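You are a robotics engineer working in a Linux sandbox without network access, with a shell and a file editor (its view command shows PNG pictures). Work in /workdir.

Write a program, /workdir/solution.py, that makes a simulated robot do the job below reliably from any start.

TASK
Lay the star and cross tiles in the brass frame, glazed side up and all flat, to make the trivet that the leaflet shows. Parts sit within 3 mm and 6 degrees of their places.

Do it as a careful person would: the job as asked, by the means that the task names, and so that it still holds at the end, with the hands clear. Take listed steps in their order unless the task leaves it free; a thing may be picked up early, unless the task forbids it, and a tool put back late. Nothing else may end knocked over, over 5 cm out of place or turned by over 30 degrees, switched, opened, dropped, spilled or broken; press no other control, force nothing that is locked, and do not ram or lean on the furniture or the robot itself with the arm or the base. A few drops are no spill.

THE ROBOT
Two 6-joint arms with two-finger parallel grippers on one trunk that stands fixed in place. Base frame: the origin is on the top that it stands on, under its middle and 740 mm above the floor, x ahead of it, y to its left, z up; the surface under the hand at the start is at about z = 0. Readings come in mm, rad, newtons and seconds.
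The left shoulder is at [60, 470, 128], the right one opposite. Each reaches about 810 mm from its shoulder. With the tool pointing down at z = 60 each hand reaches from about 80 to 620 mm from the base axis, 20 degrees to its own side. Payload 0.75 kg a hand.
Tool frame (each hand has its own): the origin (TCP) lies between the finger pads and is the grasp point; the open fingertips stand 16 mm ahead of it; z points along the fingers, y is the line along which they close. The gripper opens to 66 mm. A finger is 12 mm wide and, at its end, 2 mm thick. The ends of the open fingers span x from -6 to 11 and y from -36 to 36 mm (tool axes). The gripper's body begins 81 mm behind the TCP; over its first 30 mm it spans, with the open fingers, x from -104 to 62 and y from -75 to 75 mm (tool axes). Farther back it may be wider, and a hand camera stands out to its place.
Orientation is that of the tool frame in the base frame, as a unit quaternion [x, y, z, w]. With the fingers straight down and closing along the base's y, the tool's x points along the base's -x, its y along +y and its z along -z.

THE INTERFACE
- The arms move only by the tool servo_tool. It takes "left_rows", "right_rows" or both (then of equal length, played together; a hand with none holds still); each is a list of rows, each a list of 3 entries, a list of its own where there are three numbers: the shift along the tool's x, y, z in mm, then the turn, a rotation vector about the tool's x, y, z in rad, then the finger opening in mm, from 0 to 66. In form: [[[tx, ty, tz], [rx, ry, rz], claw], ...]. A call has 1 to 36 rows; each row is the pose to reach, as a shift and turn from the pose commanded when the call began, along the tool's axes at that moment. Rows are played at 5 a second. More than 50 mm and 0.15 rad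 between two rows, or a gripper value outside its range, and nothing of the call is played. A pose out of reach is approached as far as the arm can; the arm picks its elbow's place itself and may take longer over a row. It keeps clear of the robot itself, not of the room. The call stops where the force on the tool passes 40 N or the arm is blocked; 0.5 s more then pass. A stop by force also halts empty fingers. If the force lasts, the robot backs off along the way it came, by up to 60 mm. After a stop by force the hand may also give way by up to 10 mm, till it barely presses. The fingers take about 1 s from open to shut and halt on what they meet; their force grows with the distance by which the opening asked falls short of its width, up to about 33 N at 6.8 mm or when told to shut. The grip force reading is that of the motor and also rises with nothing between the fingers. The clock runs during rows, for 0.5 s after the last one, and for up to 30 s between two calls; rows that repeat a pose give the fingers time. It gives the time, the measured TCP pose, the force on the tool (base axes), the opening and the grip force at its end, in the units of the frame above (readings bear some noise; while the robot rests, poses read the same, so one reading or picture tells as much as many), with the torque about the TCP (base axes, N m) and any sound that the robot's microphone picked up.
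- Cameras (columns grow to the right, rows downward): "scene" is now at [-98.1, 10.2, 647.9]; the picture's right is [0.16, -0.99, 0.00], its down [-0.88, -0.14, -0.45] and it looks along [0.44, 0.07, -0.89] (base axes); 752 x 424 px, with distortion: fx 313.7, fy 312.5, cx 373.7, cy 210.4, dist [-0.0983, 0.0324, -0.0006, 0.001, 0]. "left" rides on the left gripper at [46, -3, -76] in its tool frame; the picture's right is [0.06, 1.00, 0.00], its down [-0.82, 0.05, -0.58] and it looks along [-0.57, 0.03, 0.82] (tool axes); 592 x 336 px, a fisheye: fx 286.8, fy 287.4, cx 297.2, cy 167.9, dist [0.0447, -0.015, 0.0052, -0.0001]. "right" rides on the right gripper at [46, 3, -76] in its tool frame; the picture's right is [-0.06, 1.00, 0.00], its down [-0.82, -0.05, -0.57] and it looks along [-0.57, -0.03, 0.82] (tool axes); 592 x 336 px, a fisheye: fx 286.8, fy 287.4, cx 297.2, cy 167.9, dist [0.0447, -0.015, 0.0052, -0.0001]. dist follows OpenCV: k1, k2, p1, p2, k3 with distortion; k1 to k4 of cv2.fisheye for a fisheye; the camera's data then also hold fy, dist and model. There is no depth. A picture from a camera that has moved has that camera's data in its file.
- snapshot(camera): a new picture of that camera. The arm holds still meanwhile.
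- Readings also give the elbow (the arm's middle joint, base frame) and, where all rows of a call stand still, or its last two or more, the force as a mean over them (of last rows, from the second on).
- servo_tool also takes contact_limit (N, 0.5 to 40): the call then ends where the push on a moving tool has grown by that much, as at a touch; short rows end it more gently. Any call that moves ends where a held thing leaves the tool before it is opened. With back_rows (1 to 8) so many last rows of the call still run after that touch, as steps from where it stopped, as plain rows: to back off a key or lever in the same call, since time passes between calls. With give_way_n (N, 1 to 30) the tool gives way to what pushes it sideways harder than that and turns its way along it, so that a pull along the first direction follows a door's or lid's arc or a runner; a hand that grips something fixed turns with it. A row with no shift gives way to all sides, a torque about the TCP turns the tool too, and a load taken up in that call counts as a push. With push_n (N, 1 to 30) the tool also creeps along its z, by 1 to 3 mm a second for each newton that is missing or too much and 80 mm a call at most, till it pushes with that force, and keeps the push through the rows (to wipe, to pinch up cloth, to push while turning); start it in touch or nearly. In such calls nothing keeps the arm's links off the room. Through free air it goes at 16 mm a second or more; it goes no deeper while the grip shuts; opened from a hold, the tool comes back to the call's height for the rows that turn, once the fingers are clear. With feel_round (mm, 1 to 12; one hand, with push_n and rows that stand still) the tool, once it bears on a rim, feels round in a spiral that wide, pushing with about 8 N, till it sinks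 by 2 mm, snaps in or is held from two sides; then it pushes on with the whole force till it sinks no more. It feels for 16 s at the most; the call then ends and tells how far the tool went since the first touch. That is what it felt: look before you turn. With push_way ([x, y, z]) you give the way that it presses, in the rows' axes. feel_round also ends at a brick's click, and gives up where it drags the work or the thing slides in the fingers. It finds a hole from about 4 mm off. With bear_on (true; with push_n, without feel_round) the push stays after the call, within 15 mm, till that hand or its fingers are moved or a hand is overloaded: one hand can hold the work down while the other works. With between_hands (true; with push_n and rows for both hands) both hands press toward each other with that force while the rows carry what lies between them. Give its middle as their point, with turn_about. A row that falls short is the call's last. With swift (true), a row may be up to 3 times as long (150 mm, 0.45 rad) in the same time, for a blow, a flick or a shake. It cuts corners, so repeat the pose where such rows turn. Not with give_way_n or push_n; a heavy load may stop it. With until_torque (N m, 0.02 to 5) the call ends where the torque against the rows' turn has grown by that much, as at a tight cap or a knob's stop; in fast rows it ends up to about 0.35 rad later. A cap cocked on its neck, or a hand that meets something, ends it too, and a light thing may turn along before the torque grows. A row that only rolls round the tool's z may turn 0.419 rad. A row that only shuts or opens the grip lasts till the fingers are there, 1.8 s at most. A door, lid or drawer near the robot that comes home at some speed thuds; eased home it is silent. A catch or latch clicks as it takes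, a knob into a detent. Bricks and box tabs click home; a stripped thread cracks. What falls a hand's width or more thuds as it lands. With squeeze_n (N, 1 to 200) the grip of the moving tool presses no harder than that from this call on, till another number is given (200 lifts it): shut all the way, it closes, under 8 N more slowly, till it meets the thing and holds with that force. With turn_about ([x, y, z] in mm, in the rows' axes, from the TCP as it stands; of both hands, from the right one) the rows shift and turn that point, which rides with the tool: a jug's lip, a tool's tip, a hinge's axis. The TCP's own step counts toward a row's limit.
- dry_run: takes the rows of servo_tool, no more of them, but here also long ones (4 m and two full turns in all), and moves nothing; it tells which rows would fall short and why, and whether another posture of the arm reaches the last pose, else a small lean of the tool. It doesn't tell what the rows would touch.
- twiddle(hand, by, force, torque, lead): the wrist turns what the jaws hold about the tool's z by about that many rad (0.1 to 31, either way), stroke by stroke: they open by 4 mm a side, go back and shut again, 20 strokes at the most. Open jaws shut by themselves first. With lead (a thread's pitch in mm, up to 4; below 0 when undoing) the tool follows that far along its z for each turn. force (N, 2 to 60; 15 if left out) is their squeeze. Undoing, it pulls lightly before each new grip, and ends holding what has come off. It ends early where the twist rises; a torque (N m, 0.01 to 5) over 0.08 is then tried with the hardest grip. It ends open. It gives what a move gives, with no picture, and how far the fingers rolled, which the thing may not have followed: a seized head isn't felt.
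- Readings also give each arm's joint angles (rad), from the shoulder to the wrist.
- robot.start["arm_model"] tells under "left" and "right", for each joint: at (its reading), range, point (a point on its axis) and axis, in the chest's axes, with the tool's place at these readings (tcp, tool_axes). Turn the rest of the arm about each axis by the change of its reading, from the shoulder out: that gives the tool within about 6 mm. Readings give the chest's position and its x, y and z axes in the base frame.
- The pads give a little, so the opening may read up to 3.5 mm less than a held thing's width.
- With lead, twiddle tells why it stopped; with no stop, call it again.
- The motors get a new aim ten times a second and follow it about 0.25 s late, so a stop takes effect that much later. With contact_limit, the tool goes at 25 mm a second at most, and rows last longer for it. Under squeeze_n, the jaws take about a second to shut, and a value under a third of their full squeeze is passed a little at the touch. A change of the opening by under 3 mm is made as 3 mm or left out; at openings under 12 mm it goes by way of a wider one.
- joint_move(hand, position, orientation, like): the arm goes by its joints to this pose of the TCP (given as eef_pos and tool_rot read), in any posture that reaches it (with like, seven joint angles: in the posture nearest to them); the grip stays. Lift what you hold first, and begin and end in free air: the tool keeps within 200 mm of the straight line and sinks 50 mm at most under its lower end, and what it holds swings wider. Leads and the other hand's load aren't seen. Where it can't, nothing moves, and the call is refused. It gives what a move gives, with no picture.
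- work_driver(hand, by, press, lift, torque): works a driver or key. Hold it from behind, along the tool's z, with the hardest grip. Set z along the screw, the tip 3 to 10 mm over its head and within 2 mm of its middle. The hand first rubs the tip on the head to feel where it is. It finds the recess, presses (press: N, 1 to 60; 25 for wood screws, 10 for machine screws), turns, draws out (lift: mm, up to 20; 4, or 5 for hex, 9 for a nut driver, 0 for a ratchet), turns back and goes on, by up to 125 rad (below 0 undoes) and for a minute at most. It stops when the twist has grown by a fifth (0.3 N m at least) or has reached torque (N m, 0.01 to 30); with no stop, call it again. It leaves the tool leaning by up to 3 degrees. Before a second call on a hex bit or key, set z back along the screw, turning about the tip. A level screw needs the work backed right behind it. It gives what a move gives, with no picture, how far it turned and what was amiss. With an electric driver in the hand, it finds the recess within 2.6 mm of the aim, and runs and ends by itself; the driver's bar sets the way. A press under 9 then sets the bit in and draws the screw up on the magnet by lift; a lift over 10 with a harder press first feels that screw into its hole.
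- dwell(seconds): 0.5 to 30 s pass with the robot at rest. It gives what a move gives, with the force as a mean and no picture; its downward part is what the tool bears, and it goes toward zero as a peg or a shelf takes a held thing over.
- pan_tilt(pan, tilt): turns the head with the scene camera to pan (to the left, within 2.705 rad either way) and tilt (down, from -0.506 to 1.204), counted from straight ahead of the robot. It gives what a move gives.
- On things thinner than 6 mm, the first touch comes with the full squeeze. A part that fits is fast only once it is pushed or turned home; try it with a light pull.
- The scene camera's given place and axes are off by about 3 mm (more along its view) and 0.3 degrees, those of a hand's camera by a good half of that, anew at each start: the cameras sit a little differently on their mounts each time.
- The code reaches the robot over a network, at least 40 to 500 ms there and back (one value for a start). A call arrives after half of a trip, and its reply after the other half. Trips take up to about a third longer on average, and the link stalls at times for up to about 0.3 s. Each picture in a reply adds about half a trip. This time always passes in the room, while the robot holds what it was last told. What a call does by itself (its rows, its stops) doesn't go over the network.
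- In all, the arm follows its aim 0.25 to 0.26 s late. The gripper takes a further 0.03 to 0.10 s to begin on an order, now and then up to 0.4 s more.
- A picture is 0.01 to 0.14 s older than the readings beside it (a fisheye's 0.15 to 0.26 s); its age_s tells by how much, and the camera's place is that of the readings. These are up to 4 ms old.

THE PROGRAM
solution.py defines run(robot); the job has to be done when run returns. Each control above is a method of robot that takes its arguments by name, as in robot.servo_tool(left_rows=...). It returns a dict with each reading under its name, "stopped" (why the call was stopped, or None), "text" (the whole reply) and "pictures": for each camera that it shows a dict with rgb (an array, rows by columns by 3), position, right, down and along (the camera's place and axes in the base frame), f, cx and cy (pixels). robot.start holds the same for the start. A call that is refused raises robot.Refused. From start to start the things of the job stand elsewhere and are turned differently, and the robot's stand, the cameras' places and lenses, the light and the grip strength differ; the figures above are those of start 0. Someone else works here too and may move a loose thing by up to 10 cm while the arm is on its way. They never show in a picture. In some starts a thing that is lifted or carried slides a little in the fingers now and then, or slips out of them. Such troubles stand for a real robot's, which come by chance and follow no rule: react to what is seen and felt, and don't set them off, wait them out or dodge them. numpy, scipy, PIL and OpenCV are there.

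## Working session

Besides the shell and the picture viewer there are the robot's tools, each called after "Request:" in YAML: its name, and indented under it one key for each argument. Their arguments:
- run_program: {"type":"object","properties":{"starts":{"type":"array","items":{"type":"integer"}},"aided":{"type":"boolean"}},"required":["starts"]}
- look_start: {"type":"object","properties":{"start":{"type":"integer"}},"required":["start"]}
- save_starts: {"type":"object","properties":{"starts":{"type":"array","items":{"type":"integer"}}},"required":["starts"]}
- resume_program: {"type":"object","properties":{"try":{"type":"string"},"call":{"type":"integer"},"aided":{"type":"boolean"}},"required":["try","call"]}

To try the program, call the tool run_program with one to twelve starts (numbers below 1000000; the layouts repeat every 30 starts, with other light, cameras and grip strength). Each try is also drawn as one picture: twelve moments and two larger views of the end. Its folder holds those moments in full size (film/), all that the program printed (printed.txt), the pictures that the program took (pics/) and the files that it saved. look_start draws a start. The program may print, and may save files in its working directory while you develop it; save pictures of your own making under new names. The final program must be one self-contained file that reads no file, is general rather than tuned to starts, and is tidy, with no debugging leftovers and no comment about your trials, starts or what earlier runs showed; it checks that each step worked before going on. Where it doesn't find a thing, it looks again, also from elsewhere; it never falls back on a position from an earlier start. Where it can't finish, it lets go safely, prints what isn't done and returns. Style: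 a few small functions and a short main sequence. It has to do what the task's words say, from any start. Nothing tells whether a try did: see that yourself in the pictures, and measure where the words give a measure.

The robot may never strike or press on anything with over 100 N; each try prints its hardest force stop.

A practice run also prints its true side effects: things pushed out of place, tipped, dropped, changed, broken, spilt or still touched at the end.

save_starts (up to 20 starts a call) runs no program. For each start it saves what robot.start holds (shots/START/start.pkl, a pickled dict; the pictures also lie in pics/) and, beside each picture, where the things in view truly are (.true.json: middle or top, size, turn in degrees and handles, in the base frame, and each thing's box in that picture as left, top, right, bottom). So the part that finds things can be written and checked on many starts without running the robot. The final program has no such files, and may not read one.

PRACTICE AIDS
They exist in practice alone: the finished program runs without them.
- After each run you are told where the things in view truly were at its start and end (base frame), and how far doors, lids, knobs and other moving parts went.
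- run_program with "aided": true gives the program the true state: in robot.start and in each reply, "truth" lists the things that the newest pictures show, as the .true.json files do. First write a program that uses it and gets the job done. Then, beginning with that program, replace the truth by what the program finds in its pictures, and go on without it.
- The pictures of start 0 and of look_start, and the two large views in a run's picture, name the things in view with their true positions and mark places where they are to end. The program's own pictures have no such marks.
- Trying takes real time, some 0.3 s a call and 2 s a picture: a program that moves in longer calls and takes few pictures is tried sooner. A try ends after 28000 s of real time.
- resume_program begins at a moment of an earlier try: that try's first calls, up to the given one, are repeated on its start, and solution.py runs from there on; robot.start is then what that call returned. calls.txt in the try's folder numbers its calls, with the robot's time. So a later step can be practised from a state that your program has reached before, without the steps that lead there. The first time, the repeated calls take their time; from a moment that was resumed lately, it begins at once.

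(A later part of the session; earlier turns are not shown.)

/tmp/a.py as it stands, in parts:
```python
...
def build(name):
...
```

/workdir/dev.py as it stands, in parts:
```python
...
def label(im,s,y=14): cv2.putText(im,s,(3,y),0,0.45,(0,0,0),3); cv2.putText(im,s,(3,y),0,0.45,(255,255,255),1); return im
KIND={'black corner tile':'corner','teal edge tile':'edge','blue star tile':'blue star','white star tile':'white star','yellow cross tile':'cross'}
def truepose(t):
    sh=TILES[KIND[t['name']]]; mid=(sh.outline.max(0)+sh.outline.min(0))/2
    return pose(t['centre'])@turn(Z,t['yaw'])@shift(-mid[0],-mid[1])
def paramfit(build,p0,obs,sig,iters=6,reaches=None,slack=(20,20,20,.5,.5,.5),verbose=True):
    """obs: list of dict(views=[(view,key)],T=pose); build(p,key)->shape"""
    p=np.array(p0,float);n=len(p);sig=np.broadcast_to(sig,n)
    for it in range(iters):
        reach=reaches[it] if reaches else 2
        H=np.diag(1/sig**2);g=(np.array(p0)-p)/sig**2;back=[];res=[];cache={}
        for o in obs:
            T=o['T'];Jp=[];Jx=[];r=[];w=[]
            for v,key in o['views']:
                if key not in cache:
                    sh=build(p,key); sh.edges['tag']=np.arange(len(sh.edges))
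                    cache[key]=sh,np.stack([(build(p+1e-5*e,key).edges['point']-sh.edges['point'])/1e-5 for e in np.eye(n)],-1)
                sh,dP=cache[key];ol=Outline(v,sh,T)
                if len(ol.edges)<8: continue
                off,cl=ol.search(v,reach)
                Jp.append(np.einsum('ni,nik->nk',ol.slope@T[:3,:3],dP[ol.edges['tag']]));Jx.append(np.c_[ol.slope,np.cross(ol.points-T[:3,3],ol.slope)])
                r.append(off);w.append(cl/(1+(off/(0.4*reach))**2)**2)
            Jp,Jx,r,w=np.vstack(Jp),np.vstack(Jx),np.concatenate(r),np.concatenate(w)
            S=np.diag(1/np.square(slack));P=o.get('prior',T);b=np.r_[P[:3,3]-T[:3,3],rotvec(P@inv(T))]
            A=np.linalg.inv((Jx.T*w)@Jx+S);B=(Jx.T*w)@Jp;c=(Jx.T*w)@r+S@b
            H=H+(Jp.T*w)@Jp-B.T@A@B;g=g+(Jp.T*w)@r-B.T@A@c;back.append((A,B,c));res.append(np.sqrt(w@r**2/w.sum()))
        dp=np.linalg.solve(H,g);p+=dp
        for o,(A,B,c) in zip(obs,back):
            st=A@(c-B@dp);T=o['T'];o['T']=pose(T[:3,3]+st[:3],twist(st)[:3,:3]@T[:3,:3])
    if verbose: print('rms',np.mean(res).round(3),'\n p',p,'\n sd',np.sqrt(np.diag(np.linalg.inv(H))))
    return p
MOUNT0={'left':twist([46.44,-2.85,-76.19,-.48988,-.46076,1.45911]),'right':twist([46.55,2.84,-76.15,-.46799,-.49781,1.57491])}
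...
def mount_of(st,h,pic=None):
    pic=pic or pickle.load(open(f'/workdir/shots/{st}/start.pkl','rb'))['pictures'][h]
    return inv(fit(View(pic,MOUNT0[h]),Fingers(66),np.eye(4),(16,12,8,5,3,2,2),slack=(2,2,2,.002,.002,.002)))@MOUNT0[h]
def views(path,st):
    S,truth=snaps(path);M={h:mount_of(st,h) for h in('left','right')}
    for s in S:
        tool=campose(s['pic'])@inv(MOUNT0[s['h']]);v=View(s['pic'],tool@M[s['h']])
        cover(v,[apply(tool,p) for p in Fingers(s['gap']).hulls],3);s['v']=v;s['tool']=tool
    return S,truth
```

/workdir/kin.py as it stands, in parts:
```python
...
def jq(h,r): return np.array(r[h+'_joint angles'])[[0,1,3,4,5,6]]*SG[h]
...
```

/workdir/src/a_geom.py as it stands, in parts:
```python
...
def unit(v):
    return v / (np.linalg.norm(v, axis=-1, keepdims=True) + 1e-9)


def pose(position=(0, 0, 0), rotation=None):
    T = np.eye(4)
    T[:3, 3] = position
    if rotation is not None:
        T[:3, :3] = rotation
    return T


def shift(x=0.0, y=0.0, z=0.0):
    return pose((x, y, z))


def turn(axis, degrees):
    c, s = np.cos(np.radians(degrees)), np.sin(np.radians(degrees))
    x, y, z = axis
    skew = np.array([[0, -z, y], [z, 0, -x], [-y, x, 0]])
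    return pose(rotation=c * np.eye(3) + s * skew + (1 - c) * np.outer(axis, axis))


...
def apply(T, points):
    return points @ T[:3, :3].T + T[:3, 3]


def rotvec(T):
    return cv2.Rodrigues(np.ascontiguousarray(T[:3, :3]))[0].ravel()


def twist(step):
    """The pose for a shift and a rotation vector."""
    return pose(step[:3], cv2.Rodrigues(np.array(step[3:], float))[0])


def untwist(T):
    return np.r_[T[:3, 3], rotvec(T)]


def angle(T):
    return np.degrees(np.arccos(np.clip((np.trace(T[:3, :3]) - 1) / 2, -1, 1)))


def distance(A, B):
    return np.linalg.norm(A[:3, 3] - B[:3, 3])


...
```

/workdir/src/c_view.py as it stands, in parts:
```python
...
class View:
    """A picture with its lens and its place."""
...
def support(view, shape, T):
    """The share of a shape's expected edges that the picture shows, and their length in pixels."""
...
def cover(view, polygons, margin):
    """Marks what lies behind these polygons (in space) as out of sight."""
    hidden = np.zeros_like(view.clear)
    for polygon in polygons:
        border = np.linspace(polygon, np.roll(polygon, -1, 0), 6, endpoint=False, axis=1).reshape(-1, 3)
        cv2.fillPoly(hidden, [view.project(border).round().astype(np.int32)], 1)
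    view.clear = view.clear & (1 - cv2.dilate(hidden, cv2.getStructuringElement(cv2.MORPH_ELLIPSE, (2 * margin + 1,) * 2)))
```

View /workdir/v/a.png

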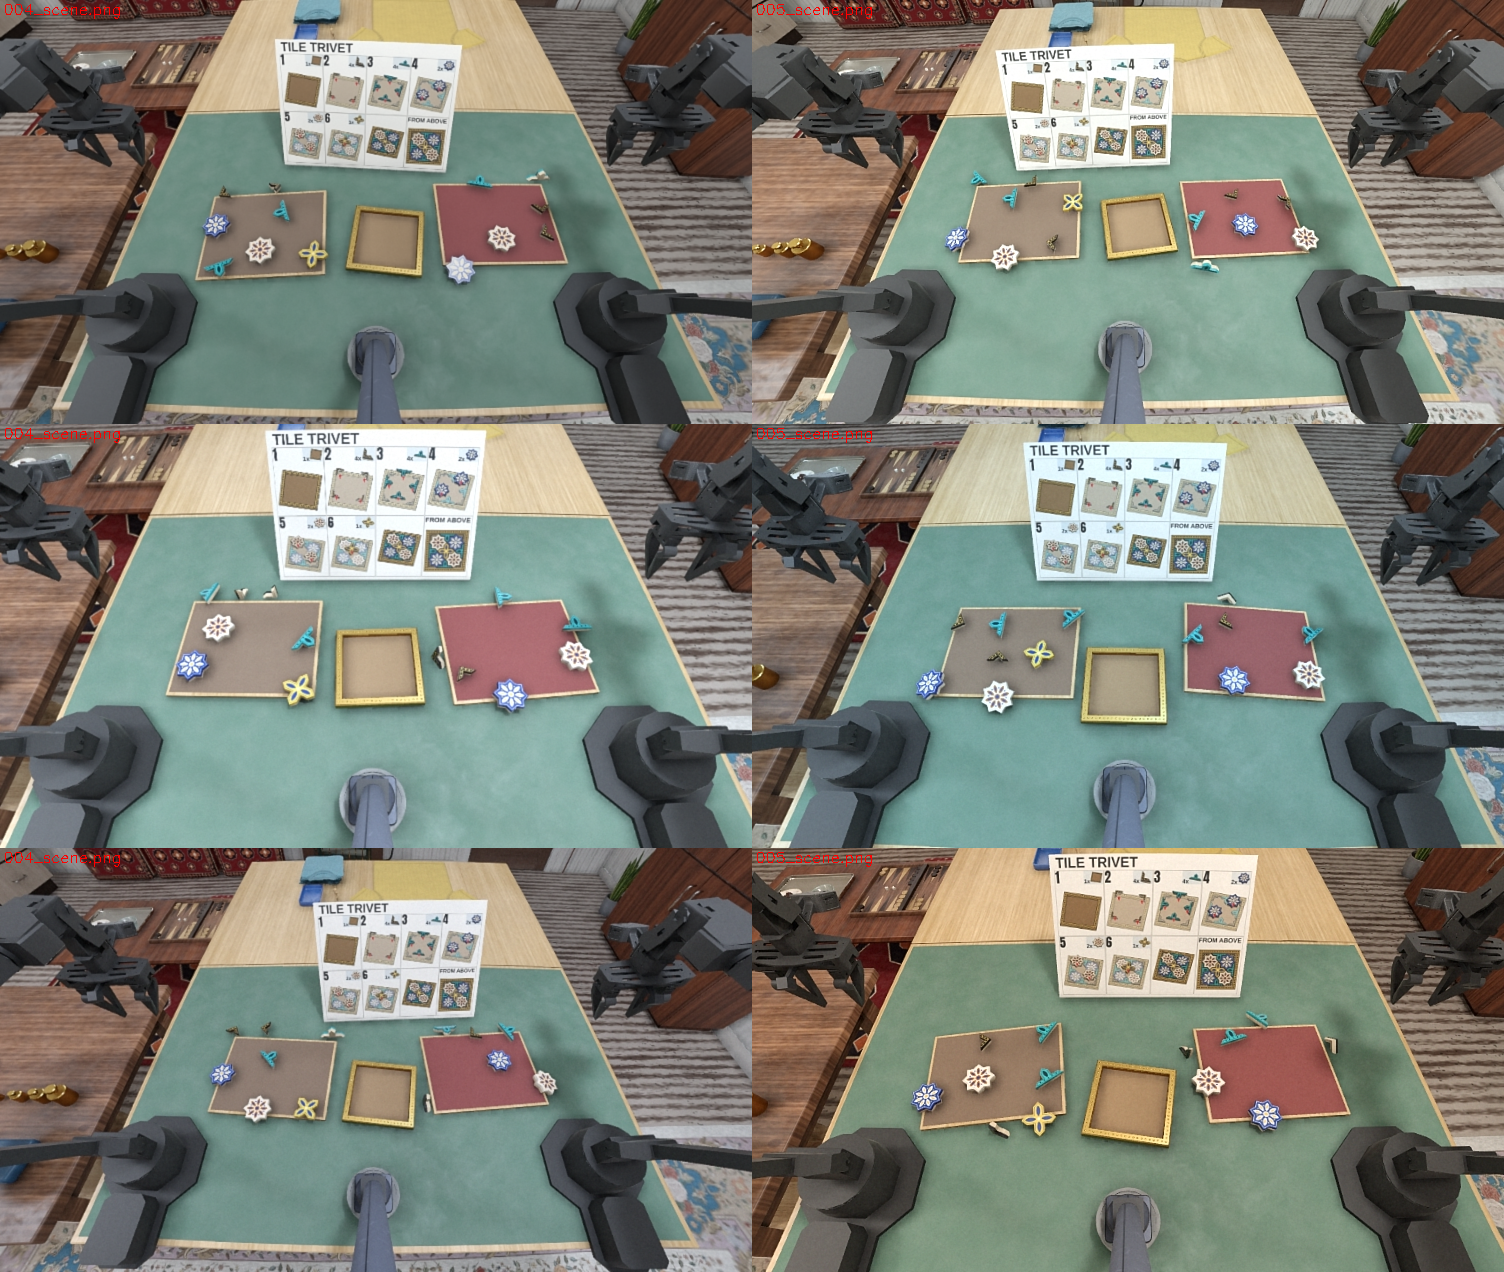

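View /workdir/v/b.png

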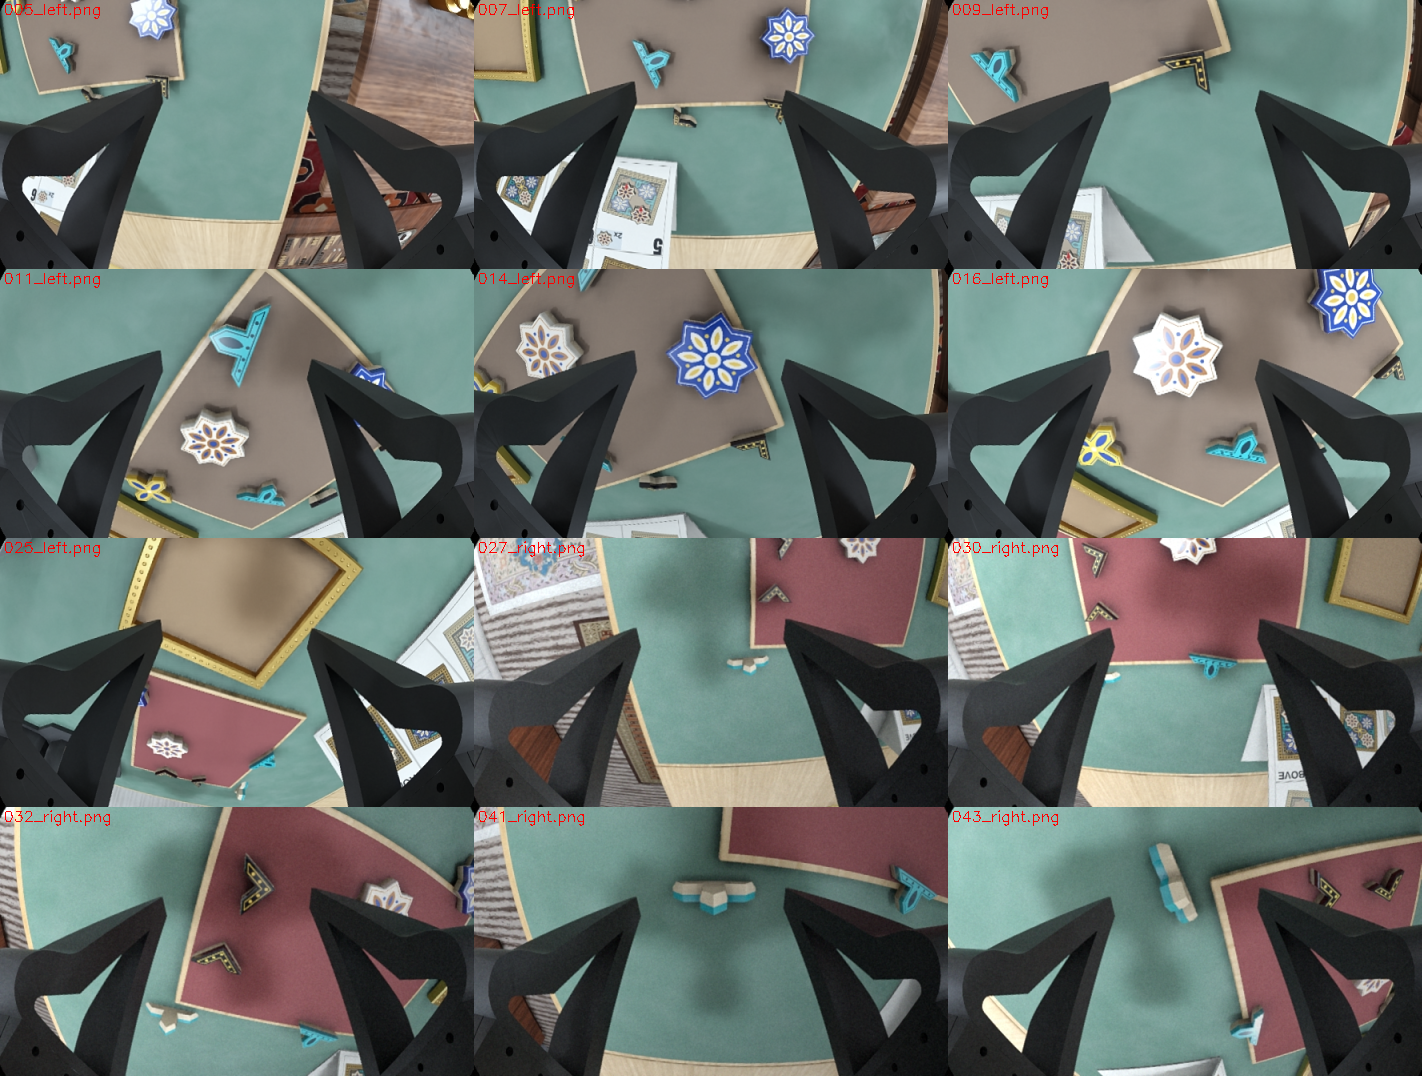

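```bash
cd /workdir && cat > src/b_shapes.py <<'EOF'


# ---------------------------------------------------------------- the parts

PITCH = 66.0                    # from one star's middle to the next
THICK = 14.0
PAINT = {name: np.array(rgb, float) for name, rgb in dict(
    black=(35, 33, 33), teal=(55, 175, 180), navy=(25, 55, 70), blue=(40, 60, 160),
    white=(225, 220, 210), yellow=(215, 185, 75), rust=(160, 95, 45),
    clay=(190, 170, 140)).items()}
EDGE = np.dtype([("point", float, 3), ("along", float, 3), ("inward", float, 3),
                 ("faces", float, (2, 3)), ("hue", float, 3), ("line", bool)])


def stroke(a, b, inward, faces, hue=(0, 0, 0), line=False, step=1.5):
    """Samples of one straight edge. hue is the change of colour toward inward, where known."""
    a, b = np.array(a, float), np.array(b, float)
    count = max(1, round(np.linalg.norm(b - a) / step))
    edge = np.zeros(count, EDGE)
    edge["point"] = a + np.outer((np.arange(count) + 0.5) / count, b - a)
    edge["along"] = (b - a) / count
    edge["inward"], edge["faces"], edge["line"] = inward, faces, line
    edge["hue"] = unit(np.array(hue, float))
    return edge


def sides(outline, z):
    """Ends and outward normal of each side of a counter-clockwise outline at height z."""
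    points = np.c_[outline, np.full(len(outline), z)]
    return [(a, b, unit(np.cross(b - a, Z))) for a, b in zip(points, np.roll(points, -1, 0))]


def inset(outline, by):
    after = np.array([normal[:2] for _, _, normal in sides(outline, 0)])
    before = np.roll(after, 1, 0)
    return outline - by * (before + after) / (1 + (before * after).sum(1))[:, None]


def spun(points, count):
    return [np.array(points) @ turn(Z, 360 * k / count)[:2, :2].T for k in range(count)]


def square(half):
    return np.vstack(spun([(half, half)], 4))


def dot(x, y, radius):
    return np.vstack(spun([(radius, 0)], max(6, round(4 * radius)))) + (x, y)


def petal(start, end, half_width):
    along = np.linspace(-1, 1, round((end - start) / 2))
    half = np.c_[(start + end) / 2 + along * (end - start) / 2, -half_width * (1 - along ** 2) ** 0.83]
    return np.vstack([half[:-1], half[:0:-1] * (1, -1)])


class Shape:
    """Anything whose edges can be looked for in a picture."""

    def __init__(self, edges):
        self.edges = edges

    def shown(self, points, eye):
        return np.ones(len(points), bool)


class Tile(Shape):
    """A prism, glazed on its upper part and tapered at its foot, with its origin at half its thickness."""

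    def __init__(self, name, pattern, folds, glaze, border, motifs):
        self.name, self.folds = name, folds
        self.outline = inset(pattern, 0.5)
        self.radius = np.linalg.norm(self.outline, axis=1).max()
        top, edges = THICK / 2, []
        walls, feet = sides(self.outline, 0), sides(inset(pattern, 2.0), -top)
        self.corners = np.array([a + top * Z for a, _, _ in walls] + [a - 2 * Z for a, _, _ in walls]
                                + [a for a, _, _ in feet])
        for (a, b, normal), (_, _, before), (c, d, _) in zip(walls, walls[-1:] + walls, feet):
            edges.append(stroke(c, d, Z, (-Z, unit(normal - 0.28 * Z))))
            edges.append(stroke(a + 6.5 * Z, b + 6.5 * Z, -normal, (Z, normal)))
            edges.append(stroke(a + 1.3 * Z, b + 1.3 * Z, Z, (normal, normal), PAINT[glaze] - PAINT["clay"]))
            if np.cross(before, normal)[2] > 0:
                edges.append(stroke(a - 2 * Z, a + 6.5 * Z, b - a, (before, normal)))
                edges.append(stroke(c, a - 2 * Z, b - a, (before, normal)))
        painted = [stroke(a, b, -normal, (Z, Z), PAINT[border] - PAINT[glaze], line=True)
                   for a, b, normal in sides(inset(pattern, 2.6), top)]
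        painted += [stroke(a, b, -normal, (Z, Z), PAINT[paint] - PAINT[ground])
                    for figures, paint, ground in motifs for figure in figures for a, b, normal in sides(figure, top)]
        super().__init__(np.concatenate(edges + painted))
        self.face = Shape(np.concatenate(painted))

    def shown(self, points, eye):
        """Which points of the surface the prism itself doesn't hide from the eye."""
        ray = eye - points
        rise = np.where(np.abs(ray[:, 2]) < 1e-6, 1e-6, ray[:, 2])
        leave = (np.sign(rise) * THICK / 2 - points[:, 2]) / rise
        core = self.corners[-len(self.outline):, :2] * 0.99
        side = np.roll(core, -1, 0) - core
        gap = core[None] - points[:, None, :2]
        across = ray[:, :1] * side[:, 1] - ray[:, 1:2] * side[:, 0] + 1e-9
        t = (gap[..., 0] * side[:, 1] - gap[..., 1] * side[:, 0]) / across
        s = (gap[..., 0] * ray[:, 1:2] - gap[..., 1] * ray[:, :1]) / across
        return ~((t > 1e-3) & (t < leave[:, None]) & (s > 0) & (s < 1) & (across < 0)).any(1)


def make_tiles(r=PITCH / 2):
    w = r * (1 - 0.5 ** 0.5)                    # half the width of a cross's arm
    star = np.vstack(spun([(r, 0), (r - w, w)], 8))
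    cross = np.vstack(spun([(w, -w), (r - w, -w), (r, 0), (r - w, w)], 4))
    edge = np.array([(-r, 0), (r, 0), (r - w, w), (w, w), (w, r - w), (0, r), (-w, r - w), (-w, w), (w - r, w)])
    corner = np.array([(0, 0), (r, 0), (r - w, w), (w, w), (w, r - w), (0, r)])

    def flower(ground, outer, inner):
        return [(spun(petal(6.55, 24.3, 3.73), 8), outer, ground), (spun(petal(10.3, 20.6, 1.47), 8), inner, outer),
                ([dot(0, 0, 5.7)], outer, ground), ([dot(0, 0, 3.22)], inner, outer),
                (spun(dot(16.12, 6.68, 1.47), 8), inner, ground)]

    edge_motifs = [([spun(petal(7.67, 25.37, 3.66), 4)[1] - (0, w)], "navy", "teal"),
                   ([dot(9.03 * k, 4.87 - w, 1.2) for k in range(-2, 3)], "navy", "teal")]
    corner_motifs = [([dot(4.9 + 7.08 * i - w, 4.9 + 7.08 * j - w, 1.28) for i, j in
                       ((0, 0), (1, 0), (2, 0), (0, 1), (0, 2))], "yellow", "black")]
    cross_motifs = [(spun(petal(4.67, 25.41, 3.63), 4), "blue", "yellow"), ([dot(0, 0, 2.94)], "white", "yellow")]
    return (Tile("corner", corner - w, 1, "black", "yellow", corner_motifs),
            Tile("edge", edge - (0, w), 1, "teal", "navy", edge_motifs),
            Tile("blue star", star, 8, "blue", "white", flower("blue", "white", "yellow")),
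            Tile("white star", star, 8, "white", "rust", flower("white", "rust", "blue")),
            Tile("cross", cross, 4, "yellow", "blue", cross_motifs))


def make_frame():
    """The brass frame, with its origin in the middle of its floor."""
    edges = []
    for k in range(4):
        out, along = turn(Z, 90 * k)[:2, :3].T.T[0] * (1, -1, 1), turn(Z, 90 * k)[:3, 1]
        out = turn(Z, 90 * k)[:3, 0]
        for half, z, inward, face, hue in (
                (66.65, 0, -out, -out, (-0.2, 0.3, 1)), (66.62, RIM - 2.37, Z, -out, (1, 1, 0.7)),
                (67.96, RIM, out, Z, (1, 1, 0.8)), (78.17, RIM, -out, unit(Z + 1.3 * out), (1, 1, 0.8)),
                (80, RIM - 2.04, -out, -out, (1, -0.5, -0.6)), (80, RIM - 2.04, Z, out, (1, 0.8, 0.4)),
                (80, RIM - 14.24, Z, out, (1, 0, -1))):
            middle = half * out + z * Z
            edges.append(stroke(middle - half * along, middle + half * along, inward, (face, face), hue, step=3))
        for stud in np.arange(-10, 10) * 7.3:
            middle = 73 * out + stud * along + RIM * Z
            for side in (-1, 1):
                at = middle + 1.4 * side * along
                edges.append(stroke(at - 0.7 * out, at + 0.7 * out, along, (Z, Z), (-1, -1, -1), line=True))
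    return Shape(np.concatenate(edges))


class Fingers(Shape):
    """The fingers' silhouette at an opening, in the tool frame."""

    def __init__(self, gap):
        edges, self.hulls = [], []
        for side in (-1, 1):
            def at(*points):
                return (np.array(points, float) + (0, gap / 2, 0)) * (1, side, 1)
            front, back, rim, ridge, heel = at((8.31, -0.08, 16), (-1.52, -0.08, 16.1), (8.31, 1.94, 16),
                                               (12.41, 11.3, -5), (-16.47, 4.07, -25))
            for a, b, inward, step in ((front - X, back + X, side * Y, 0.5), (rim + (ridge - rim) / 20, ridge, -X, 1),
                                       (back + (heel - back) / 20, heel, side * Y, 1.5)):
                edges.append(stroke(a, b, inward, (-Z, -Z), (-1, -1, -1), step=step))
            self.hulls.append(np.vstack([rim, front, back, at((-31, 8, -65), (-5, 45, -65), (20.2, 29.2, -45))]))
            self.hulls.append(at((28, 4.5, -45), (10, 4.5, -45), (-10, 6, -68), (-10, 36, -68), (28, 33, -47)))
        super().__init__(np.concatenate(edges))


RIM = 10.2                      # the rim's height over the frame's floor
TIP = np.array([3.4, 0, 16])    # the middle between the fingertips, in the tool frame
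FRAME = make_frame()
TILES = CORNER, EDGE_TILE, BLUE_STAR, WHITE_STAR, CROSS = make_tiles()
EOF
python3 - <<'EOF'
import re
s=open('/workdir/src/b_shapes.py').read()
s=s.replace("""        out, along = turn(Z, 90 * k)[:2, :3].T.T[0] * (1, -1, 1), turn(Z, 90 * k)[:3, 1]
        out = turn(Z, 90 * k)[:3, 0]
""","""        out, along = turn(Z, 90 * k)[:3, :2].T
""")
s=s.replace('EDGE = np.dtype([("point", float, 3), ("along", float, 3), ("inward", float, 3),\n                 ("faces"','SAMPLE = np.dtype([("point", float, 3), ("along", float, 3), ("inward", float, 3),\n                   ("faces"').replace("np.zeros(count, EDGE)","np.zeros(count, SAMPLE)").replace("EDGE_TILE","EDGE")
open('/workdir/src/b_shapes.py','w').write(s)
d=open('/workdir/dev.py').read()
d=d.replace("KIND={'black corner tile':'corner','teal edge tile':'edge','blue star tile':'blue star','white star tile':'white star','yellow cross tile':'cross'}","KIND={'black corner tile':CORNER,'teal edge tile':EDGE,'blue star tile':BLUE_STAR,'white star tile':WHITE_STAR,'yellow cross tile':CROSS}").replace("TILES[KIND[t['name']]]","KIND[t['name']]")
a=d.index("def paramfit"); b=d.index("MOUNT0=")
open('/workdir/old_paramfit.py','w').write(d[a:b])
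d=d[:a]+d[b:]
open('/workdir/dev.py','w').write(d)
EOF
cat > /tmp/t1.py <<'EOF'
exec(open('/workdir/dev.py').read())
import kin
for st in (0,23):
    S,truth=views(f'runs/006_start{st}/log.pkl',st)
    D=pickle.load(open(f'runs/006_start{st}/log.pkl','rb'))
    print(st,len(S),len(D['log']),[(e['kind'][0]+e['hand'][0]) for e in D['log']][:120])
    break
EOF
python3 /tmp/t1.py; sed -n 1,60p runs/006_start0/solution.py
```

```text
0 125 378 ['jl', 'jr', 'ss', 'jl', 'sl', 'sl', 'sl', 'sl', 'sl', 'sl', 'sl', 'sl', 'sl', 'sl', 'sl', 'sl', 'sl', 'sl', 'sl', 'sl', 'sl', 'sl', 'sl', 'sl', 'sl', 'sl', 'sl', 'sl', 'sl', 'sl', 'sl', 'sl', 'sl', 'sl', 'sl', 'sl', 'sl', 'sl', 'sl', 'sl', 'sl', 'sl', 'sl', 'sl', 'sl', 'sl', 'sl', 'sl', 'sl', 'sl', 'sl', 'sl', 'sl', 'sl', 'sl', 'sl', 'sl', 'sl', 'sl', 'sl', 'sl', 'sl', 'sl', 'sl', 'sl', 'sl', 'sl', 'sl', 'sl', 'sl', 'sl', 'sl', 'sl', 'sl', 'sl', 'sl', 'sl', 'sl', 'sl', 'sl', 'sl', 'sl', 'sl', 'sl', 'sl', 'sl', 'sl', 'sl', 'sl', 'sl', 'sl', 'sl', 'sl', 'sl', 'sl', 'sl', 'sl', 'sl', 'sl', 'sl', 'sl', 'sl', 'sl', 'sl', 'sl', 'sl', 'sl', 'sl', 'sl', 'sl', 'sl', 'sl', 'sl', 'sl', 'sl', 'sl', 'sl', 'sl', 'sl', 'sl']
import numpy as np, time, pickle, sys, os
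from scipy.spatial.transform import Rotation as Rot
DOWN=np.diag([-1.,1,-1])
def Rx(a): return Rot.from_euler('x',a,degrees=True).as_matrix()
def Rz(a): return Rot.from_euler('z',a,degrees=True).as_matrix()
def Ry(a): return Rot.from_euler('y',a,degrees=True).as_matrix()
def run(robot):
    log=[]; cmd={}; last={}
    truth=robot.start['truth']
    rng=np.random.default_rng(1)
    def rec(kind,h,r):
        r={k:v for k,v in r.items() if k not in('text','truth')}
        log.append(dict(kind=kind,hand=h,cmd=cmd.get(h),r=r))
    def jm(h,p,R):
        try:
            r=robot.joint_move(hand=h,position=[float(x) for x in p],orientation=Rot.from_matrix(R).as_quat().tolist())
        except robot.Refused as e:
            print('refused',e); return False
        cmd[h]=(np.array(p,float),R); rec('jm',h,r); return True
    def sv(h,p,R,g=66,hold=1,step=25):
        p0,R0=cmd[h]; d=R0.T@(np.array(p)-p0); w=Rot.from_matrix(R0.T@R).as_rotvec()
        n=int(max(1,np.ceil(np.linalg.norm(d)/step),np.ceil(np.linalg.norm(w)/0.13)))
        rows=[[(d*min(1,(i+1)/n)).tolist(),(w*min(1,(i+1)/n)).tolist(),g] for i in range(n+hold)]
        r=robot.servo_tool(**{h+'_rows':rows}); cmd[h]=(np.array(p,float),R); rec('sv',h,r)
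        if r['stopped']: print(r['stopped'])
    def snap(c):
        r=robot.snapshot(camera=c); rec('snap',c,r)
    jm('left',[300,330,220],DOWN)
    jm('right',[330,-330,220],DOWN)
    robot.pan_tilt(pan=0,tilt=1.0); snap('scene')
    F=np.array([t['centre'] for t in truth if 'frame' in t['name']][0])
    for h,s in (('left',1),('right',-1)):
        jm(h,[110,s*200,100],Rz(-s*60)@DOWN)
        for g in (66,50,35,20,8,0):
            sv(h,*cmd[h],g=g,hold=4); snap(h)
        sv(h,*cmd[h],g=66,hold=4)
        for k in range(16):
            yaw=-s*60+rng.uniform(-110,110); 
            R=Rz(yaw)@Ry(rng.uniform(-15,25))@Rx(rng.uniform(-12,12))@DOWN
            p=np.array([F[0]+rng.uniform(-30,30),F[1]+rng.uniform(-30,30),rng.uniform(60,140)])
            sv(h,p,R,hold=2); snap(h)
        # small steps
        R=Rz(-s*60)@DOWN; p=np.array([F[0],F[1],70.])
        sv(h,p,R,hold=2)
        for ax in range(3):
            for d in [1.5]*8+[-1.5]*14+[1.5]*6:
                p=p.copy(); p[ax]+=d; sv(h,p,R,hold=0)
                if h=='left' and ax<2 and len(log)%2: snap(h)
        jm(h,[300,s*330,220],DOWN)
    done=set()
    for t in truth:
        if 'tile' not in t['name'] or t['name'] in done or t['centre'][1]<0: continue
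        done.add(t['name']); h='left'; c=np.array(t['centre'])
        jm(h,[c[0],c[1],120],Rz(-40)@DOWN)
        for yaw,tl in ((-130,20),(-40,25),(50,-15),(-40,-25),(-100,-5)):
            R=Rz(yaw)@Ry(tl)@DOWN
            sv(h,c+[0,0,40],R,hold=2); snap(h)
    pickle.dump(dict(log=log,truth=truth),open('log.pkl','wb'))
```

```bash
cd /workdir && cat > /tmp/t1.py <<'EOF'
exec(open('/workdir/dev.py').read())
import kin
for st in (0,23):
    S,truth=views(f'runs/006_start{st}/log.pkl',st)
    t=[t for t in truth if 'frame' in t['name']][0]
    F0=shift(t['centre'][0],t['centre'][1],7.8)@turn(Z,t['yaw'])
    L=[s for s in S if s['h']=='left']
    T=F0
    for k,s in enumerate(L[6:6+16+28]):
        if k<=16: T=F0
        T=fit(s['v'],FRAME,T,(24,16,10,6,4,3,2,2) if k<=16 else (8,5,3,2,2))
        sup=support(s['v'],FRAME,T)
        tool=s['tool']; true=F0@inv(T)@tool
        e=apply(true,TIP)-apply(tool,TIP); w=np.degrees(rotvec(true@inv(tool)))
        if st==23 or k>=16: print(k,'read',apply(tool,TIP).round(1),'true-read',e.round(1),w.round(2),round(sup[0],2),(kin.jq('left',s['r'])*1000).round(0))
EOF
python3 /tmp/t1.py
```

```text
16 read [204.6  -1.2  45.9] true-read [-2.5 -7.1 -4.3] [-1.01 -2.28  0.58] 0.79 [-1278.   559.  1314.    16.  1269.  -229.]
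17 read [206.9  -1.9  46. ] true-read [-2.7 -7.1 -4.5] [-1.01 -2.37  0.57] 0.77 [-1276.   564.  1306.    16.  1272.  -225.]
18 read [208.3  -2.   46.2] true-read [-2.6 -6.9 -4.4] [-1.   -2.28  0.56] 0.79 [-1272.   565.  1304.    16.  1272.  -222.]
19 read [209.6  -1.7  45.4] true-read [-2.4 -6.9 -4.3] [-0.98 -2.32  0.57] 0.79 [-1269.   567.  1302.    16.  1272.  -220.]
20 read [211.4  -1.6  45.6] true-read [-2.7 -7.1 -4.3] [-1.   -2.33  0.54] 0.78 [-1265.   567.  1300.    16.  1274.  -216.]
21 read [212.7  -1.5  45.9] true-read [-2.3 -7.2 -4.1] [-0.95 -2.37  0.55] 0.8 [-1262.   569.  1297.    16.  1276.  -215.]
22 read [214.6  -1.9  46.5] true-read [-2.4 -6.8 -4.2] [-0.95 -2.35  0.55] 0.8 [-1260.   571.  1292.    16.  1278.  -211.]
23 read [215.4  -1.6  46.2] true-read [-2.6 -7.1 -4.3] [-0.95 -2.32  0.58] 0.8 [-1258.   571.  1292.    16.  1278.  -209.]
24 read [215.5  -1.8  46.2] true-read [-2.6 -7.1 -4.2] [-0.98 -2.34  0.58] 0.8 [-1258.   572.  1290.    16.  1278.  -209.]
25 read [215.6  -2.   46.4] true-read [-2.7 -7.2 -4.3] [-0.93 -2.34  0.58] 0.8 [-1258.   572.  1288.    16.  1278.  -209.]
26 read [214.6  -2.5  46.3] true-read [-2.4 -7.  -4.2] [-0.97 -2.33  0.59] 0.8 [-1258.   572.  1288.    16.  1279.  -211.]
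27 read [213.1  -3.2  46.4] true-read [-2.6 -6.9 -4.5] [-0.97 -2.31  0.58] 0.79 [-1264.   572.  1288.    16.  1278.  -215.]
28 read [211.2  -3.6  45.9] true-read [-2.4 -7.  -4.2] [-0.96 -2.26  0.58] 0.79 [-1267.   572.  1290.    16.  1278.  -218.]
29 read [209.6  -3.7  45.8] true-read [-2.6 -7.2 -4.4] [-0.99 -2.33  0.57] 0.78 [-1271.   572.  1290.    16.  1278.  -220.]
30 read [208.   -3.3  44.5] true-read [-2.7 -7.1 -4.3] [-0.99 -2.29  0.56] 0.78 [-1272.   572.  1293.    16.  1276.  -223.]
31 read [206.2  -2.7  42.8] true-read [-2.6 -6.9 -4.2] [-0.99 -2.24  0.55] 0.76 [-1276.   572.  1300.    16.  1272.  -227.]
32 read [205.   -2.6  42.8] true-read [-2.2 -7.  -4.4] [-1.01 -2.29  0.58] 0.75 [-1278.   572.  1302.    16.  1272.  -227.]
33 read [203.5  -2.9  42.5] true-read [-2.6 -6.9 -4.5] [-1.02 -2.28  0.54] 0.76 [-1281.   572.  1304.    16.  1272.  -232.]
34 read [201.8  -2.8  42. ] true-read [-2.5 -6.9 -4.6] [-1.02 -2.27  0.56] 0.77 [-1285.   571.  1307.    16.  1271.  -236.]
35 read [200.1  -2.4  41.1] true-read [-2.5 -7.  -4.6] [-1.02 -2.27  0.58] 0.81 [-1286.   571.  1309.    16.  1269.  -239.]
36 read [198.5  -2.   40.1] true-read [-2.6 -7.1 -4.5] [-1.02 -2.25  0.55] 0.8 [-1288.   571.  1314.    16.  1267.  -241.]
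37 read [198.   -1.5  39.5] true-read [-2.4 -7.3 -4.4] [-1.04 -2.23  0.52] 0.8 [-1292.   569.  1318.    16.  1264.  -243.]
38 read [197.7  -1.4  39.5] true-read [-2.7 -7.2 -4.5] [-1.04 -2.24  0.52] 0.79 [-1292.   569.  1319.    16.  1264.  -244.]
39 read [197.8  -1.5  39.7] true-read [-2.7 -7.1 -4.4] [-1.03 -2.22  0.53] 0.79 [-1292.   569.  1319.    16.  1264.  -244.]
40 read [198.3  -1.5  39.9] true-read [-2.5 -7.  -4.4] [-1.04 -2.26  0.53] 0.79 [-1292.   569.  1318.    16.  1264.  -243.]
41 read [200.1  -1.3  40. ] true-read [-2.6 -7.  -4.3] [-1.   -2.26  0.55] 0.8 [-1286.   569.  1318.    16.  1265.  -239.]
42 read [201.8  -0.9  40.7] true-read [-2.6 -7.2 -4.4] [-1.03 -2.25  0.56] 0.79 [-1283.   569.  1316.    16.  1265.  -234.]
43 read [203.3  -1.5  42.4] true-read [-2.7 -6.9 -4.7] [-1.   -2.26  0.56] 0.76 [-1281.   569.  1311.    16.  1269.  -232.]
0 read [238.9  -7.9  72.9] true-read [-1.5 -3.3  0.3] [-0.8  -0.46 -1.02] 0.86 [-1134.  1086.   302.  -216.  2112.  -241.]
1 read [185.8  13.   68.5] true-read [-1.1 -3.5  2.1] [-0.66 -0.43 -1.54] 0.79 [-1292.   489.  1354.   -10.  1337. -1489.]
2 read [215.8 -17.2  70.1] true-read [-1.2 -3.3  1.4] [-0.72 -0.33 -1.31] 0.89 [-1286.   932.   583.    56.  1916.   415.]
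3 read [207.3  -2.4 103.7] true-read [-0.8 -3.1  2.6] [-0.83 -0.73 -1.53] 0.9 [-1286.   424.  1344.    28.  1258.   892.]
4 read [198.1 -26.8 103.5] true-read [-1.  -3.   1.6] [-0.67 -0.64 -1.26] 0.82 [-1204.   532.  1182.  -220.  1377. -1878.]
5 read [235.2   6.7  99.1] true-read [-1.6 -3.6  2.4] [-0.53 -0.84 -1.51] 0.79 [-1257.   408.  1391.   119.  1196.  -307.]
6 read [196.3   9.5 103.3] true-read [-0.3 -4.   3. ] [-0.52 -0.42 -1.64] 0.84 [-1344.   468.  1276.   122.  1419.  1452.]
7 read [216.4   1.4  96.4] true-read [-1.7 -3.8  2.3] [-0.63 -0.71 -1.5 ] 0.79 [-1323.   522.  1215.   180.  1417.  -654.]
8 read [241.8 -14.4 101.8] true-read [-1.4 -4.4  2.9] [-0.56 -0.51 -1.56] 0.86 [-1351.   668.   974.   323.  1587.  1052.]
9 read [243.3  19.2  65.2] true-read [-1.1 -3.2  1.5] [-0.69 -0.89 -1.56] 0.87 [-1154.   365.  1587.  -103.   974.  1119.]
10 read [234.2  16.5  58.2] true-read [-1.1 -3.2  1.7] [-0.66 -0.99 -1.56] 0.84 [-1159.   365.  1616.  -141.   930.   831.]
11 read [250.3 -18.6  75.2] true-read [-1.2 -4.1  2.8] [-0.64 -0.57 -1.6 ] 0.9 [-1302.   660.  1058.   241.  1445.   822.]
12 read [186.    7.4  98.6] true-read [-0.8 -3.2  1.9] [-0.82 -0.53 -1.43] 0.82 [-1288.   485.  1258.   -23.  1442. -1742.]
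13 read [195.2  13.9  54.8] true-read [-1.1 -2.3  0.4] [-0.85 -0.72 -1.44] 0.81 [-1138.   578.  1295.  -316.  1417. -1255.]
14 read [196.6  -7.5  60. ] true-read [-1.8 -4.2  2.3] [-0.72 -0.24 -1.49] 0.78 [-1382.   653.  1122.   223.  1506. -1648.]
15 read [186.8 -15.8  57.7] true-read [-1.9 -3.8  2.6] [-0.76 -0.49 -1.65] 0.76 [-1360.   504.  1370.   124.  1176. -1077.]
16 read [217.5   1.4  45.9] true-read [-1.7 -4.   1.7] [-0.57 -0.72 -1.48] 0.78 [-1253.   559.  1316.    16.  1260.  -204.]
17 read [219.    0.9  45.8] true-read [-1.5 -3.9  1.7] [-0.56 -0.74 -1.46] 0.79 [-1250.   560.  1311.    16.  1262.  -201.]
18 read [220.5   1.1  45.9] true-read [-1.6 -3.8  1.7] [-0.58 -0.69 -1.49] 0.79 [-1248.   562.  1309.    16.  1262.  -197.]
19 read [222.1   1.2  46.2] true-read [-1.5 -4.   1.7] [-0.54 -0.74 -1.46] 0.79 [-1244.   564.  1306.    16.  1265.  -194.]
20 read [222.7   0.6  46.3] true-read [-1.8 -4.   1.6] [-0.53 -0.72 -1.5 ] 0.79 [-1244.   565.  1302.    16.  1265.  -194.]
21 read [225.4   0.8  46. ] true-read [-1.5 -3.9  1.7] [-0.52 -0.73 -1.46] 0.78 [-1237.   567.  1299.    16.  1265.  -188.]
22 read [225.9   0.8  46. ] true-read [-1.5 -3.8  1.8] [-0.53 -0.7  -1.49] 0.8 [-1237.   567.  1299.    16.  1265.  -188.]
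23 read [227.5   1.   45.9] true-read [-1.6 -3.9  1.7] [-0.52 -0.72 -1.48] 0.79 [-1234.   569.  1297.    17.  1265.  -185.]
24 read [227.6   0.9  45.9] true-read [-1.6 -3.9  1.7] [-0.52 -0.72 -1.46] 0.79 [-1234.   569.  1295.    17.  1265.  -185.]
25 read [227.7   0.8  45.8] true-read [-1.5 -3.8  1.7] [-0.53 -0.68 -1.48] 0.79 [-1234.   569.  1295.    17.  1265.  -185.]
26 read [226.8   0.5  45.7] true-read [-1.7 -3.8  1.7] [-0.52 -0.75 -1.47] 0.8 [-1236.   571.  1295.    17.  1265.  -187.]
27 read [224.6  -0.1  45.5] true-read [-1.4 -3.9  1.8] [-0.5  -0.77 -1.47] 0.79 [-1241.   571.  1295.    17.  1265.  -190.]
28 read [223.   -0.5  45.5] true-read [-1.7 -3.9  1.6] [-0.55 -0.74 -1.48] 0.79 [-1243.   571.  1295.    17.  1265.  -194.]
29 read [221.9  -0.   44.7] true-read [-1.4 -4.   1.7] [-0.55 -0.73 -1.47] 0.8 [-1244.   571.  1299.    17.  1265.  -195.]
30 read [220.    0.5  43.2] true-read [-1.6 -3.8  1.6] [-0.56 -0.71 -1.48] 0.79 [-1248.   571.  1304.    17.  1265.  -199.]
31 read [219.    0.4  42.9] true-read [-1.6 -3.9  1.7] [-0.57 -0.71 -1.49] 0.78 [-1251.   571.  1304.    17.  1264.  -202.]
32 read [216.5   1.8  40.5] true-read [-1.5 -3.9  1.7] [-0.59 -0.68 -1.47] 0.78 [-1255.   571.  1314.    17.  1260.  -206.]
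33 read [214.1   1.2  40.4] true-read [-1.6 -4.   1.8] [-0.6  -0.68 -1.47] 0.78 [-1260.   569.  1314.    17.  1260.  -211.]
34 read [213.5   1.4  39.8] true-read [-1.4 -3.7  1.5] [-0.6  -0.67 -1.48] 0.78 [-1260.   569.  1318.    17.  1258.  -211.]
35 read [212.    1.4  39.7] true-read [-1.4 -4.   1.8] [-0.61 -0.63 -1.5 ] 0.76 [-1264.   569.  1318.    17.  1258.  -215.]
36 read [210.    1.9  38.5] true-read [-1.6 -3.8  1.7] [-0.64 -0.62 -1.49] 0.76 [-1267.   569.  1323.    17.  1257.  -218.]
37 read [208.8   1.8  38.7] true-read [-1.6 -4.   1.6] [-0.63 -0.64 -1.47] 0.75 [-1271.   567.  1325.    17.  1257.  -222.]
38 read [208.7   2.1  38.6] true-read [-1.6 -4.   1.6] [-0.64 -0.63 -1.49] 0.75 [-1271.   567.  1326.    17.  1257.  -222.]
39 read [209.2   2.2  39. ] true-read [-1.6 -3.9  1.5] [-0.63 -0.59 -1.51] 0.75 [-1269.   565.  1326.    17.  1257.  -220.]
40 read [211.1   2.5  39.1] true-read [-1.6 -3.8  1.7] [-0.63 -0.57 -1.51] 0.76 [-1265.   565.  1326.    17.  1257.  -216.]
41 read [213.3   3.1  39.6] true-read [-1.5 -3.9  1.6] [-0.63 -0.68 -1.48] 0.77 [-1260.   565.  1325.    17.  1257.  -213.]
42 read [214.6   2.1  40.8] true-read [-1.6 -3.8  1.5] [-0.58 -0.68 -1.47] 0.77 [-1258.   565.  1321.    19.  1257.  -209.]
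43 read [215.9   2.4  41.3] true-read [-1.6 -3.9  1.5] [-0.58 -0.7  -1.49] 0.78 [-1257.   565.  1319.    19.  1257.  -208.]
```

```bash
cd /workdir
cat > src/e_arm.py <<'EOF'


# ---------------------------------------------------------------- the arms

DOWN = pose(rotation=np.diag([-1.0, 1.0, -1.0]))
OPEN = 66.0
UPPER, FORE, HAND = np.array([60.0, 0, 300]), 300.0, 199.75
RANGES = np.array([(-2.9, 2.9), (-1.7, 1.15), (0.45, 3.0), (-2.9, 2.9), (0.3, 2.12), (-2.95, 2.95)]).T


class Arm:
    """One arm with its hand's camera. Its joints lag their aim, so each is led by what it was seen to lag."""

    def __init__(self, robot, name):
        self.robot, self.name, self.opening = robot, name, OPEN
        self.shoulder = np.array([60, 470 if name == "left" else -470, 127.9])
        self.read(robot.start)
        self.aim = self.tool
        self.lead = np.array([[-3, -36, -15, -4, -5, -4], [3, -4, 5, 4, 5, 4]]) / 1000     # falling, rising angle
        view = View(robot.start["pictures"][name])
        view.place = inv(self.tool) @ view.place
        fingers = fit(view, Fingers(self.gap), np.eye(4), (16, 12, 8, 5, 3, 2, 2), slack=(2, 2, 2, 0.002, 0.002, 0.002))
        self.mount = inv(fingers) @ view.place

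    def read(self, reply):
        self.tool = pose(reply[self.name + "_eef_pos"], Rotation.from_quat(reply[self.name + "_tool_rot"]).as_matrix())
        self.gap = reply[self.name + "_finger_gap"]

    def forward(self, angles):
        waist, shoulder, elbow, roll, pitch, spin = np.degrees(angles)
        return (pose(self.shoulder) @ turn(Z, waist) @ turn(Y, shoulder) @ pose(UPPER) @ turn(Y, elbow)
                @ shift(z=FORE) @ turn(Z, roll) @ turn(Y, pitch) @ turn(Z, spin) @ shift(z=HAND))

    def angles(self, T):
        wrist = apply(T, -HAND * Z) - self.shoulder
        upper, span = np.linalg.norm(UPPER), np.linalg.norm(wrist)
        crank = np.arctan2(UPPER[0], UPPER[2])
        raised = np.arccos(np.clip((upper ** 2 + span ** 2 - FORE ** 2) / (2 * upper * span), -1, 1))
        bent = np.arccos(np.clip((span ** 2 - upper ** 2 - FORE ** 2) / (2 * upper * FORE), -1, 1))
        waist, shoulder = np.arctan2(wrist[1], wrist[0]), np.arccos(wrist[2] / span) - raised - crank
        M = inv(turn(Z, np.degrees(waist)) @ turn(Y, np.degrees(shoulder + bent + crank))) @ T
        return np.array([waist, shoulder, bent + crank, np.arctan2(M[1, 2], M[0, 2]),
                         np.arccos(np.clip(M[2, 2], -1, 1)), np.arctan2(M[2, 1], -M[2, 0])])

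    def reaches(self, T):
        angles = self.angles(T)
        return bool(np.all((RANGES[0] < angles) & (angles < RANGES[1])))

    def jump(self, T):
        """Goes through free air by the joints, after which the aim is known again."""
        self.read(self.robot.joint_move(hand=self.name, position=T[:3, 3].tolist(),
                                        orientation=Rotation.from_matrix(T[:3, :3]).as_quat().tolist()))
        self.aim = T

    def play(self, aims, **options):
        for first in range(0, len(aims), 36):
            steps = [untwist(inv(self.aim) @ aim) for aim in aims[first:first + 36]]
            rows = [[step[:3].tolist(), step[3:].tolist(), float(self.opening)] for step in steps]
            reply = self.robot.servo_tool(**{self.name + "_rows": rows}, **options)
            self.read(reply)
            self.aim = aims[first + len(rows) - 1]
            if reply["stopped"]:
                self.aim = self.tool
                return False
        return True

    def glide(self, T, step=25, learn=True):
        """Goes to T in a straight line, by rows of that many mm."""
        start, end = self.angles(self.tool), self.angles(T)
        swing = max(angle(inv(self.tool) @ T), np.degrees(abs(end[5] - start[5]) - abs(end[0] - start[0])))
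        count = int(np.ceil(max(distance(self.tool, T) / step, swing / 5.5, 1)))
        lead, anchor, way, aims = self.angles(self.aim) - start, start, np.zeros(6), []
        for share in np.linspace(0, 1, count + 1)[1:]:
            turned = self.forward(start + share * (end - start))
            angles = self.angles(pose(self.tool[:3, 3] + share * (T[:3, 3] - self.tool[:3, 3]), turned[:3, :3]))
            moves = np.abs(angles - anchor) > 0.001
            way, anchor = np.where(moves, np.sign(angles - anchor), way), np.where(moves, angles, anchor)
            aims.append(self.forward(anchor + np.select([way < 0, way > 0], self.lead, lead)))
        if not self.play(aims + aims[-1:]):
            return False
        if learn:
            self.lead += np.array([way < 0, way > 0]) * np.clip(end - self.angles(self.tool), -0.02, 0.02)
        return True

    def settle(self, T, within=0.5, step=10):
        """Goes to T, and again while the fingertips read too far from it."""
        for _ in range(5):
            if not self.glide(T, step):
                return False
            if np.linalg.norm(apply(self.tool, TIP) - apply(T, TIP)) < within:
                break
        return True

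    def grip(self, opening):
        rows = 2 + int(abs(opening - self.gap) / 12)
        self.opening = opening
        self.play([self.aim] * rows)

    def look(self):
        view = View(self.robot.snapshot(camera=self.name)["pictures"][self.name], self.tool @ self.mount)
        cover(view, [apply(self.tool, hull) for hull in Fingers(self.gap).hulls], 3)
        return view
EOF
cat > build.py <<'EOF'
import sys,glob
# usage: build.py [extra files appended]   -> solution.py
parts=sorted(glob.glob('/workdir/src/[a-y]_*.py'))+sys.argv[1:]
open('/workdir/solution.py','w').write(''.join(open(p).read() for p in parts))
print(len(open('/workdir/solution.py').readlines()),'lines')
EOF
mkdir -p exp && cat > exp/motion.py <<'EOF'


def run(robot):
    import pickle
    rng = np.random.default_rng(0)
    log = []
    for name, s in (("left", 1), ("right", -1)):
        Arm(robot, name).jump(shift(300, s * 470, 230) @ DOWN)
    arm = Arm(robot, "left")
    arm.jump(shift(300, 300, 150) @ DOWN)
    g = arm.glide
    def glide(T, step=25, learn=True):
        q0 = arm.angles(arm.tool); lead = arm.lead.copy()
        r = g(T, step, learn)
        log.append(dict(T=T, tool=arm.tool, q0=q0, want=arm.angles(T), got=arm.angles(arm.tool), aim=arm.angles(arm.aim), lead=lead, tag=tag))
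        return r
    arm.glide = glide
    for x, y in ((250, 330), (250, -20), (380, 200), (300, -40), (170, 300), (200, 30)):
        R = turn(Z, rng.uniform(-150, 30)) @ DOWN
        tag = "travel"; arm.glide(shift(x, y, 130) @ R)
        tag = "down"; arm.settle(shift(x, y, 90) @ R)
        for k in range(4):
            T = shift(*(rng.normal(0, 1.5, 3) + (x, y, 90))) @ R @ twist(np.r_[0, 0, 0, rng.normal(0, 0.01, 3)])
            tag = "fine"; arm.settle(T)
        before = arm.tool
        arm.read(robot.dwell(seconds=1)); log.append(dict(tag="dwell", d=untwist(inv(before) @ arm.tool)))
        tag = "down2"; arm.settle(shift(z=-11) @ T, step=4)
        tag = "up"; arm.glide(shift(z=40) @ T)
    pickle.dump(log, open("log.pkl", "wb"))
EOF
python3 build.py exp/motion.py && cat > /tmp/t2.py <<'EOF'
exec(open('/workdir/dev.py').read())
class R: pass
for st in range(30):
    r=R(); r.start=pickle.load(open(f'shots/{st}/start.pkl','rb'))
    out=[]
    for h in('left','right'):
        a=Arm(r,h); q=np.array(r.start[h+'_joint angles'])[[0,1,3,4,5,6]]*([-1,1,1,-1,1,-1] if h=='left' else 1)
        out+=[np.abs(a.angles(a.tool)-q).max(), distance(a.forward(q),a.tool), distance(a.mount,mount_of(st,h)),distance(a.mount,MOUNT0[h])]
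    if st%5==2: print(st,np.round(out,3), r.start['left_eef_pos'],r.start['left_tool_rot'])
EOF
python3 /tmp/t2.py
```

```text
493 lines
2 [0.   0.57 0.08 3.16 0.   0.54 0.07 3.33] [331.9, 118.2, 213.3] [0.003, 1.0, 0.006, -0.005]
7 [0.   0.8  0.17 1.87 0.   0.21 0.23 1.34] [326.3, 133.8, 213.8] [0.003, 1.0, 0.006, -0.004]
12 [0.   0.63 0.19 3.84 0.   0.63 0.23 3.21] [343.4, 696.1, 205.5] [-0.002, 1.0, -0.009, -0.012]
17 [0.   0.59 0.06 2.29 0.   0.81 0.05 1.76] [324.9, 136.6, 214.5] [0.003, 1.0, 0.006, -0.005]
22 [0.   0.81 0.04 3.46 0.01 0.81 0.03 4.09] [370.1, 192.3, 213.7] [0.002, 1.0, 0.005, -0.005]
27 [0.   0.81 0.25 1.67 0.   0.86 0.28 1.7 ] [278.5, 74.7, 274.1] [0.003, 1.0, 0.007, -0.003]
```

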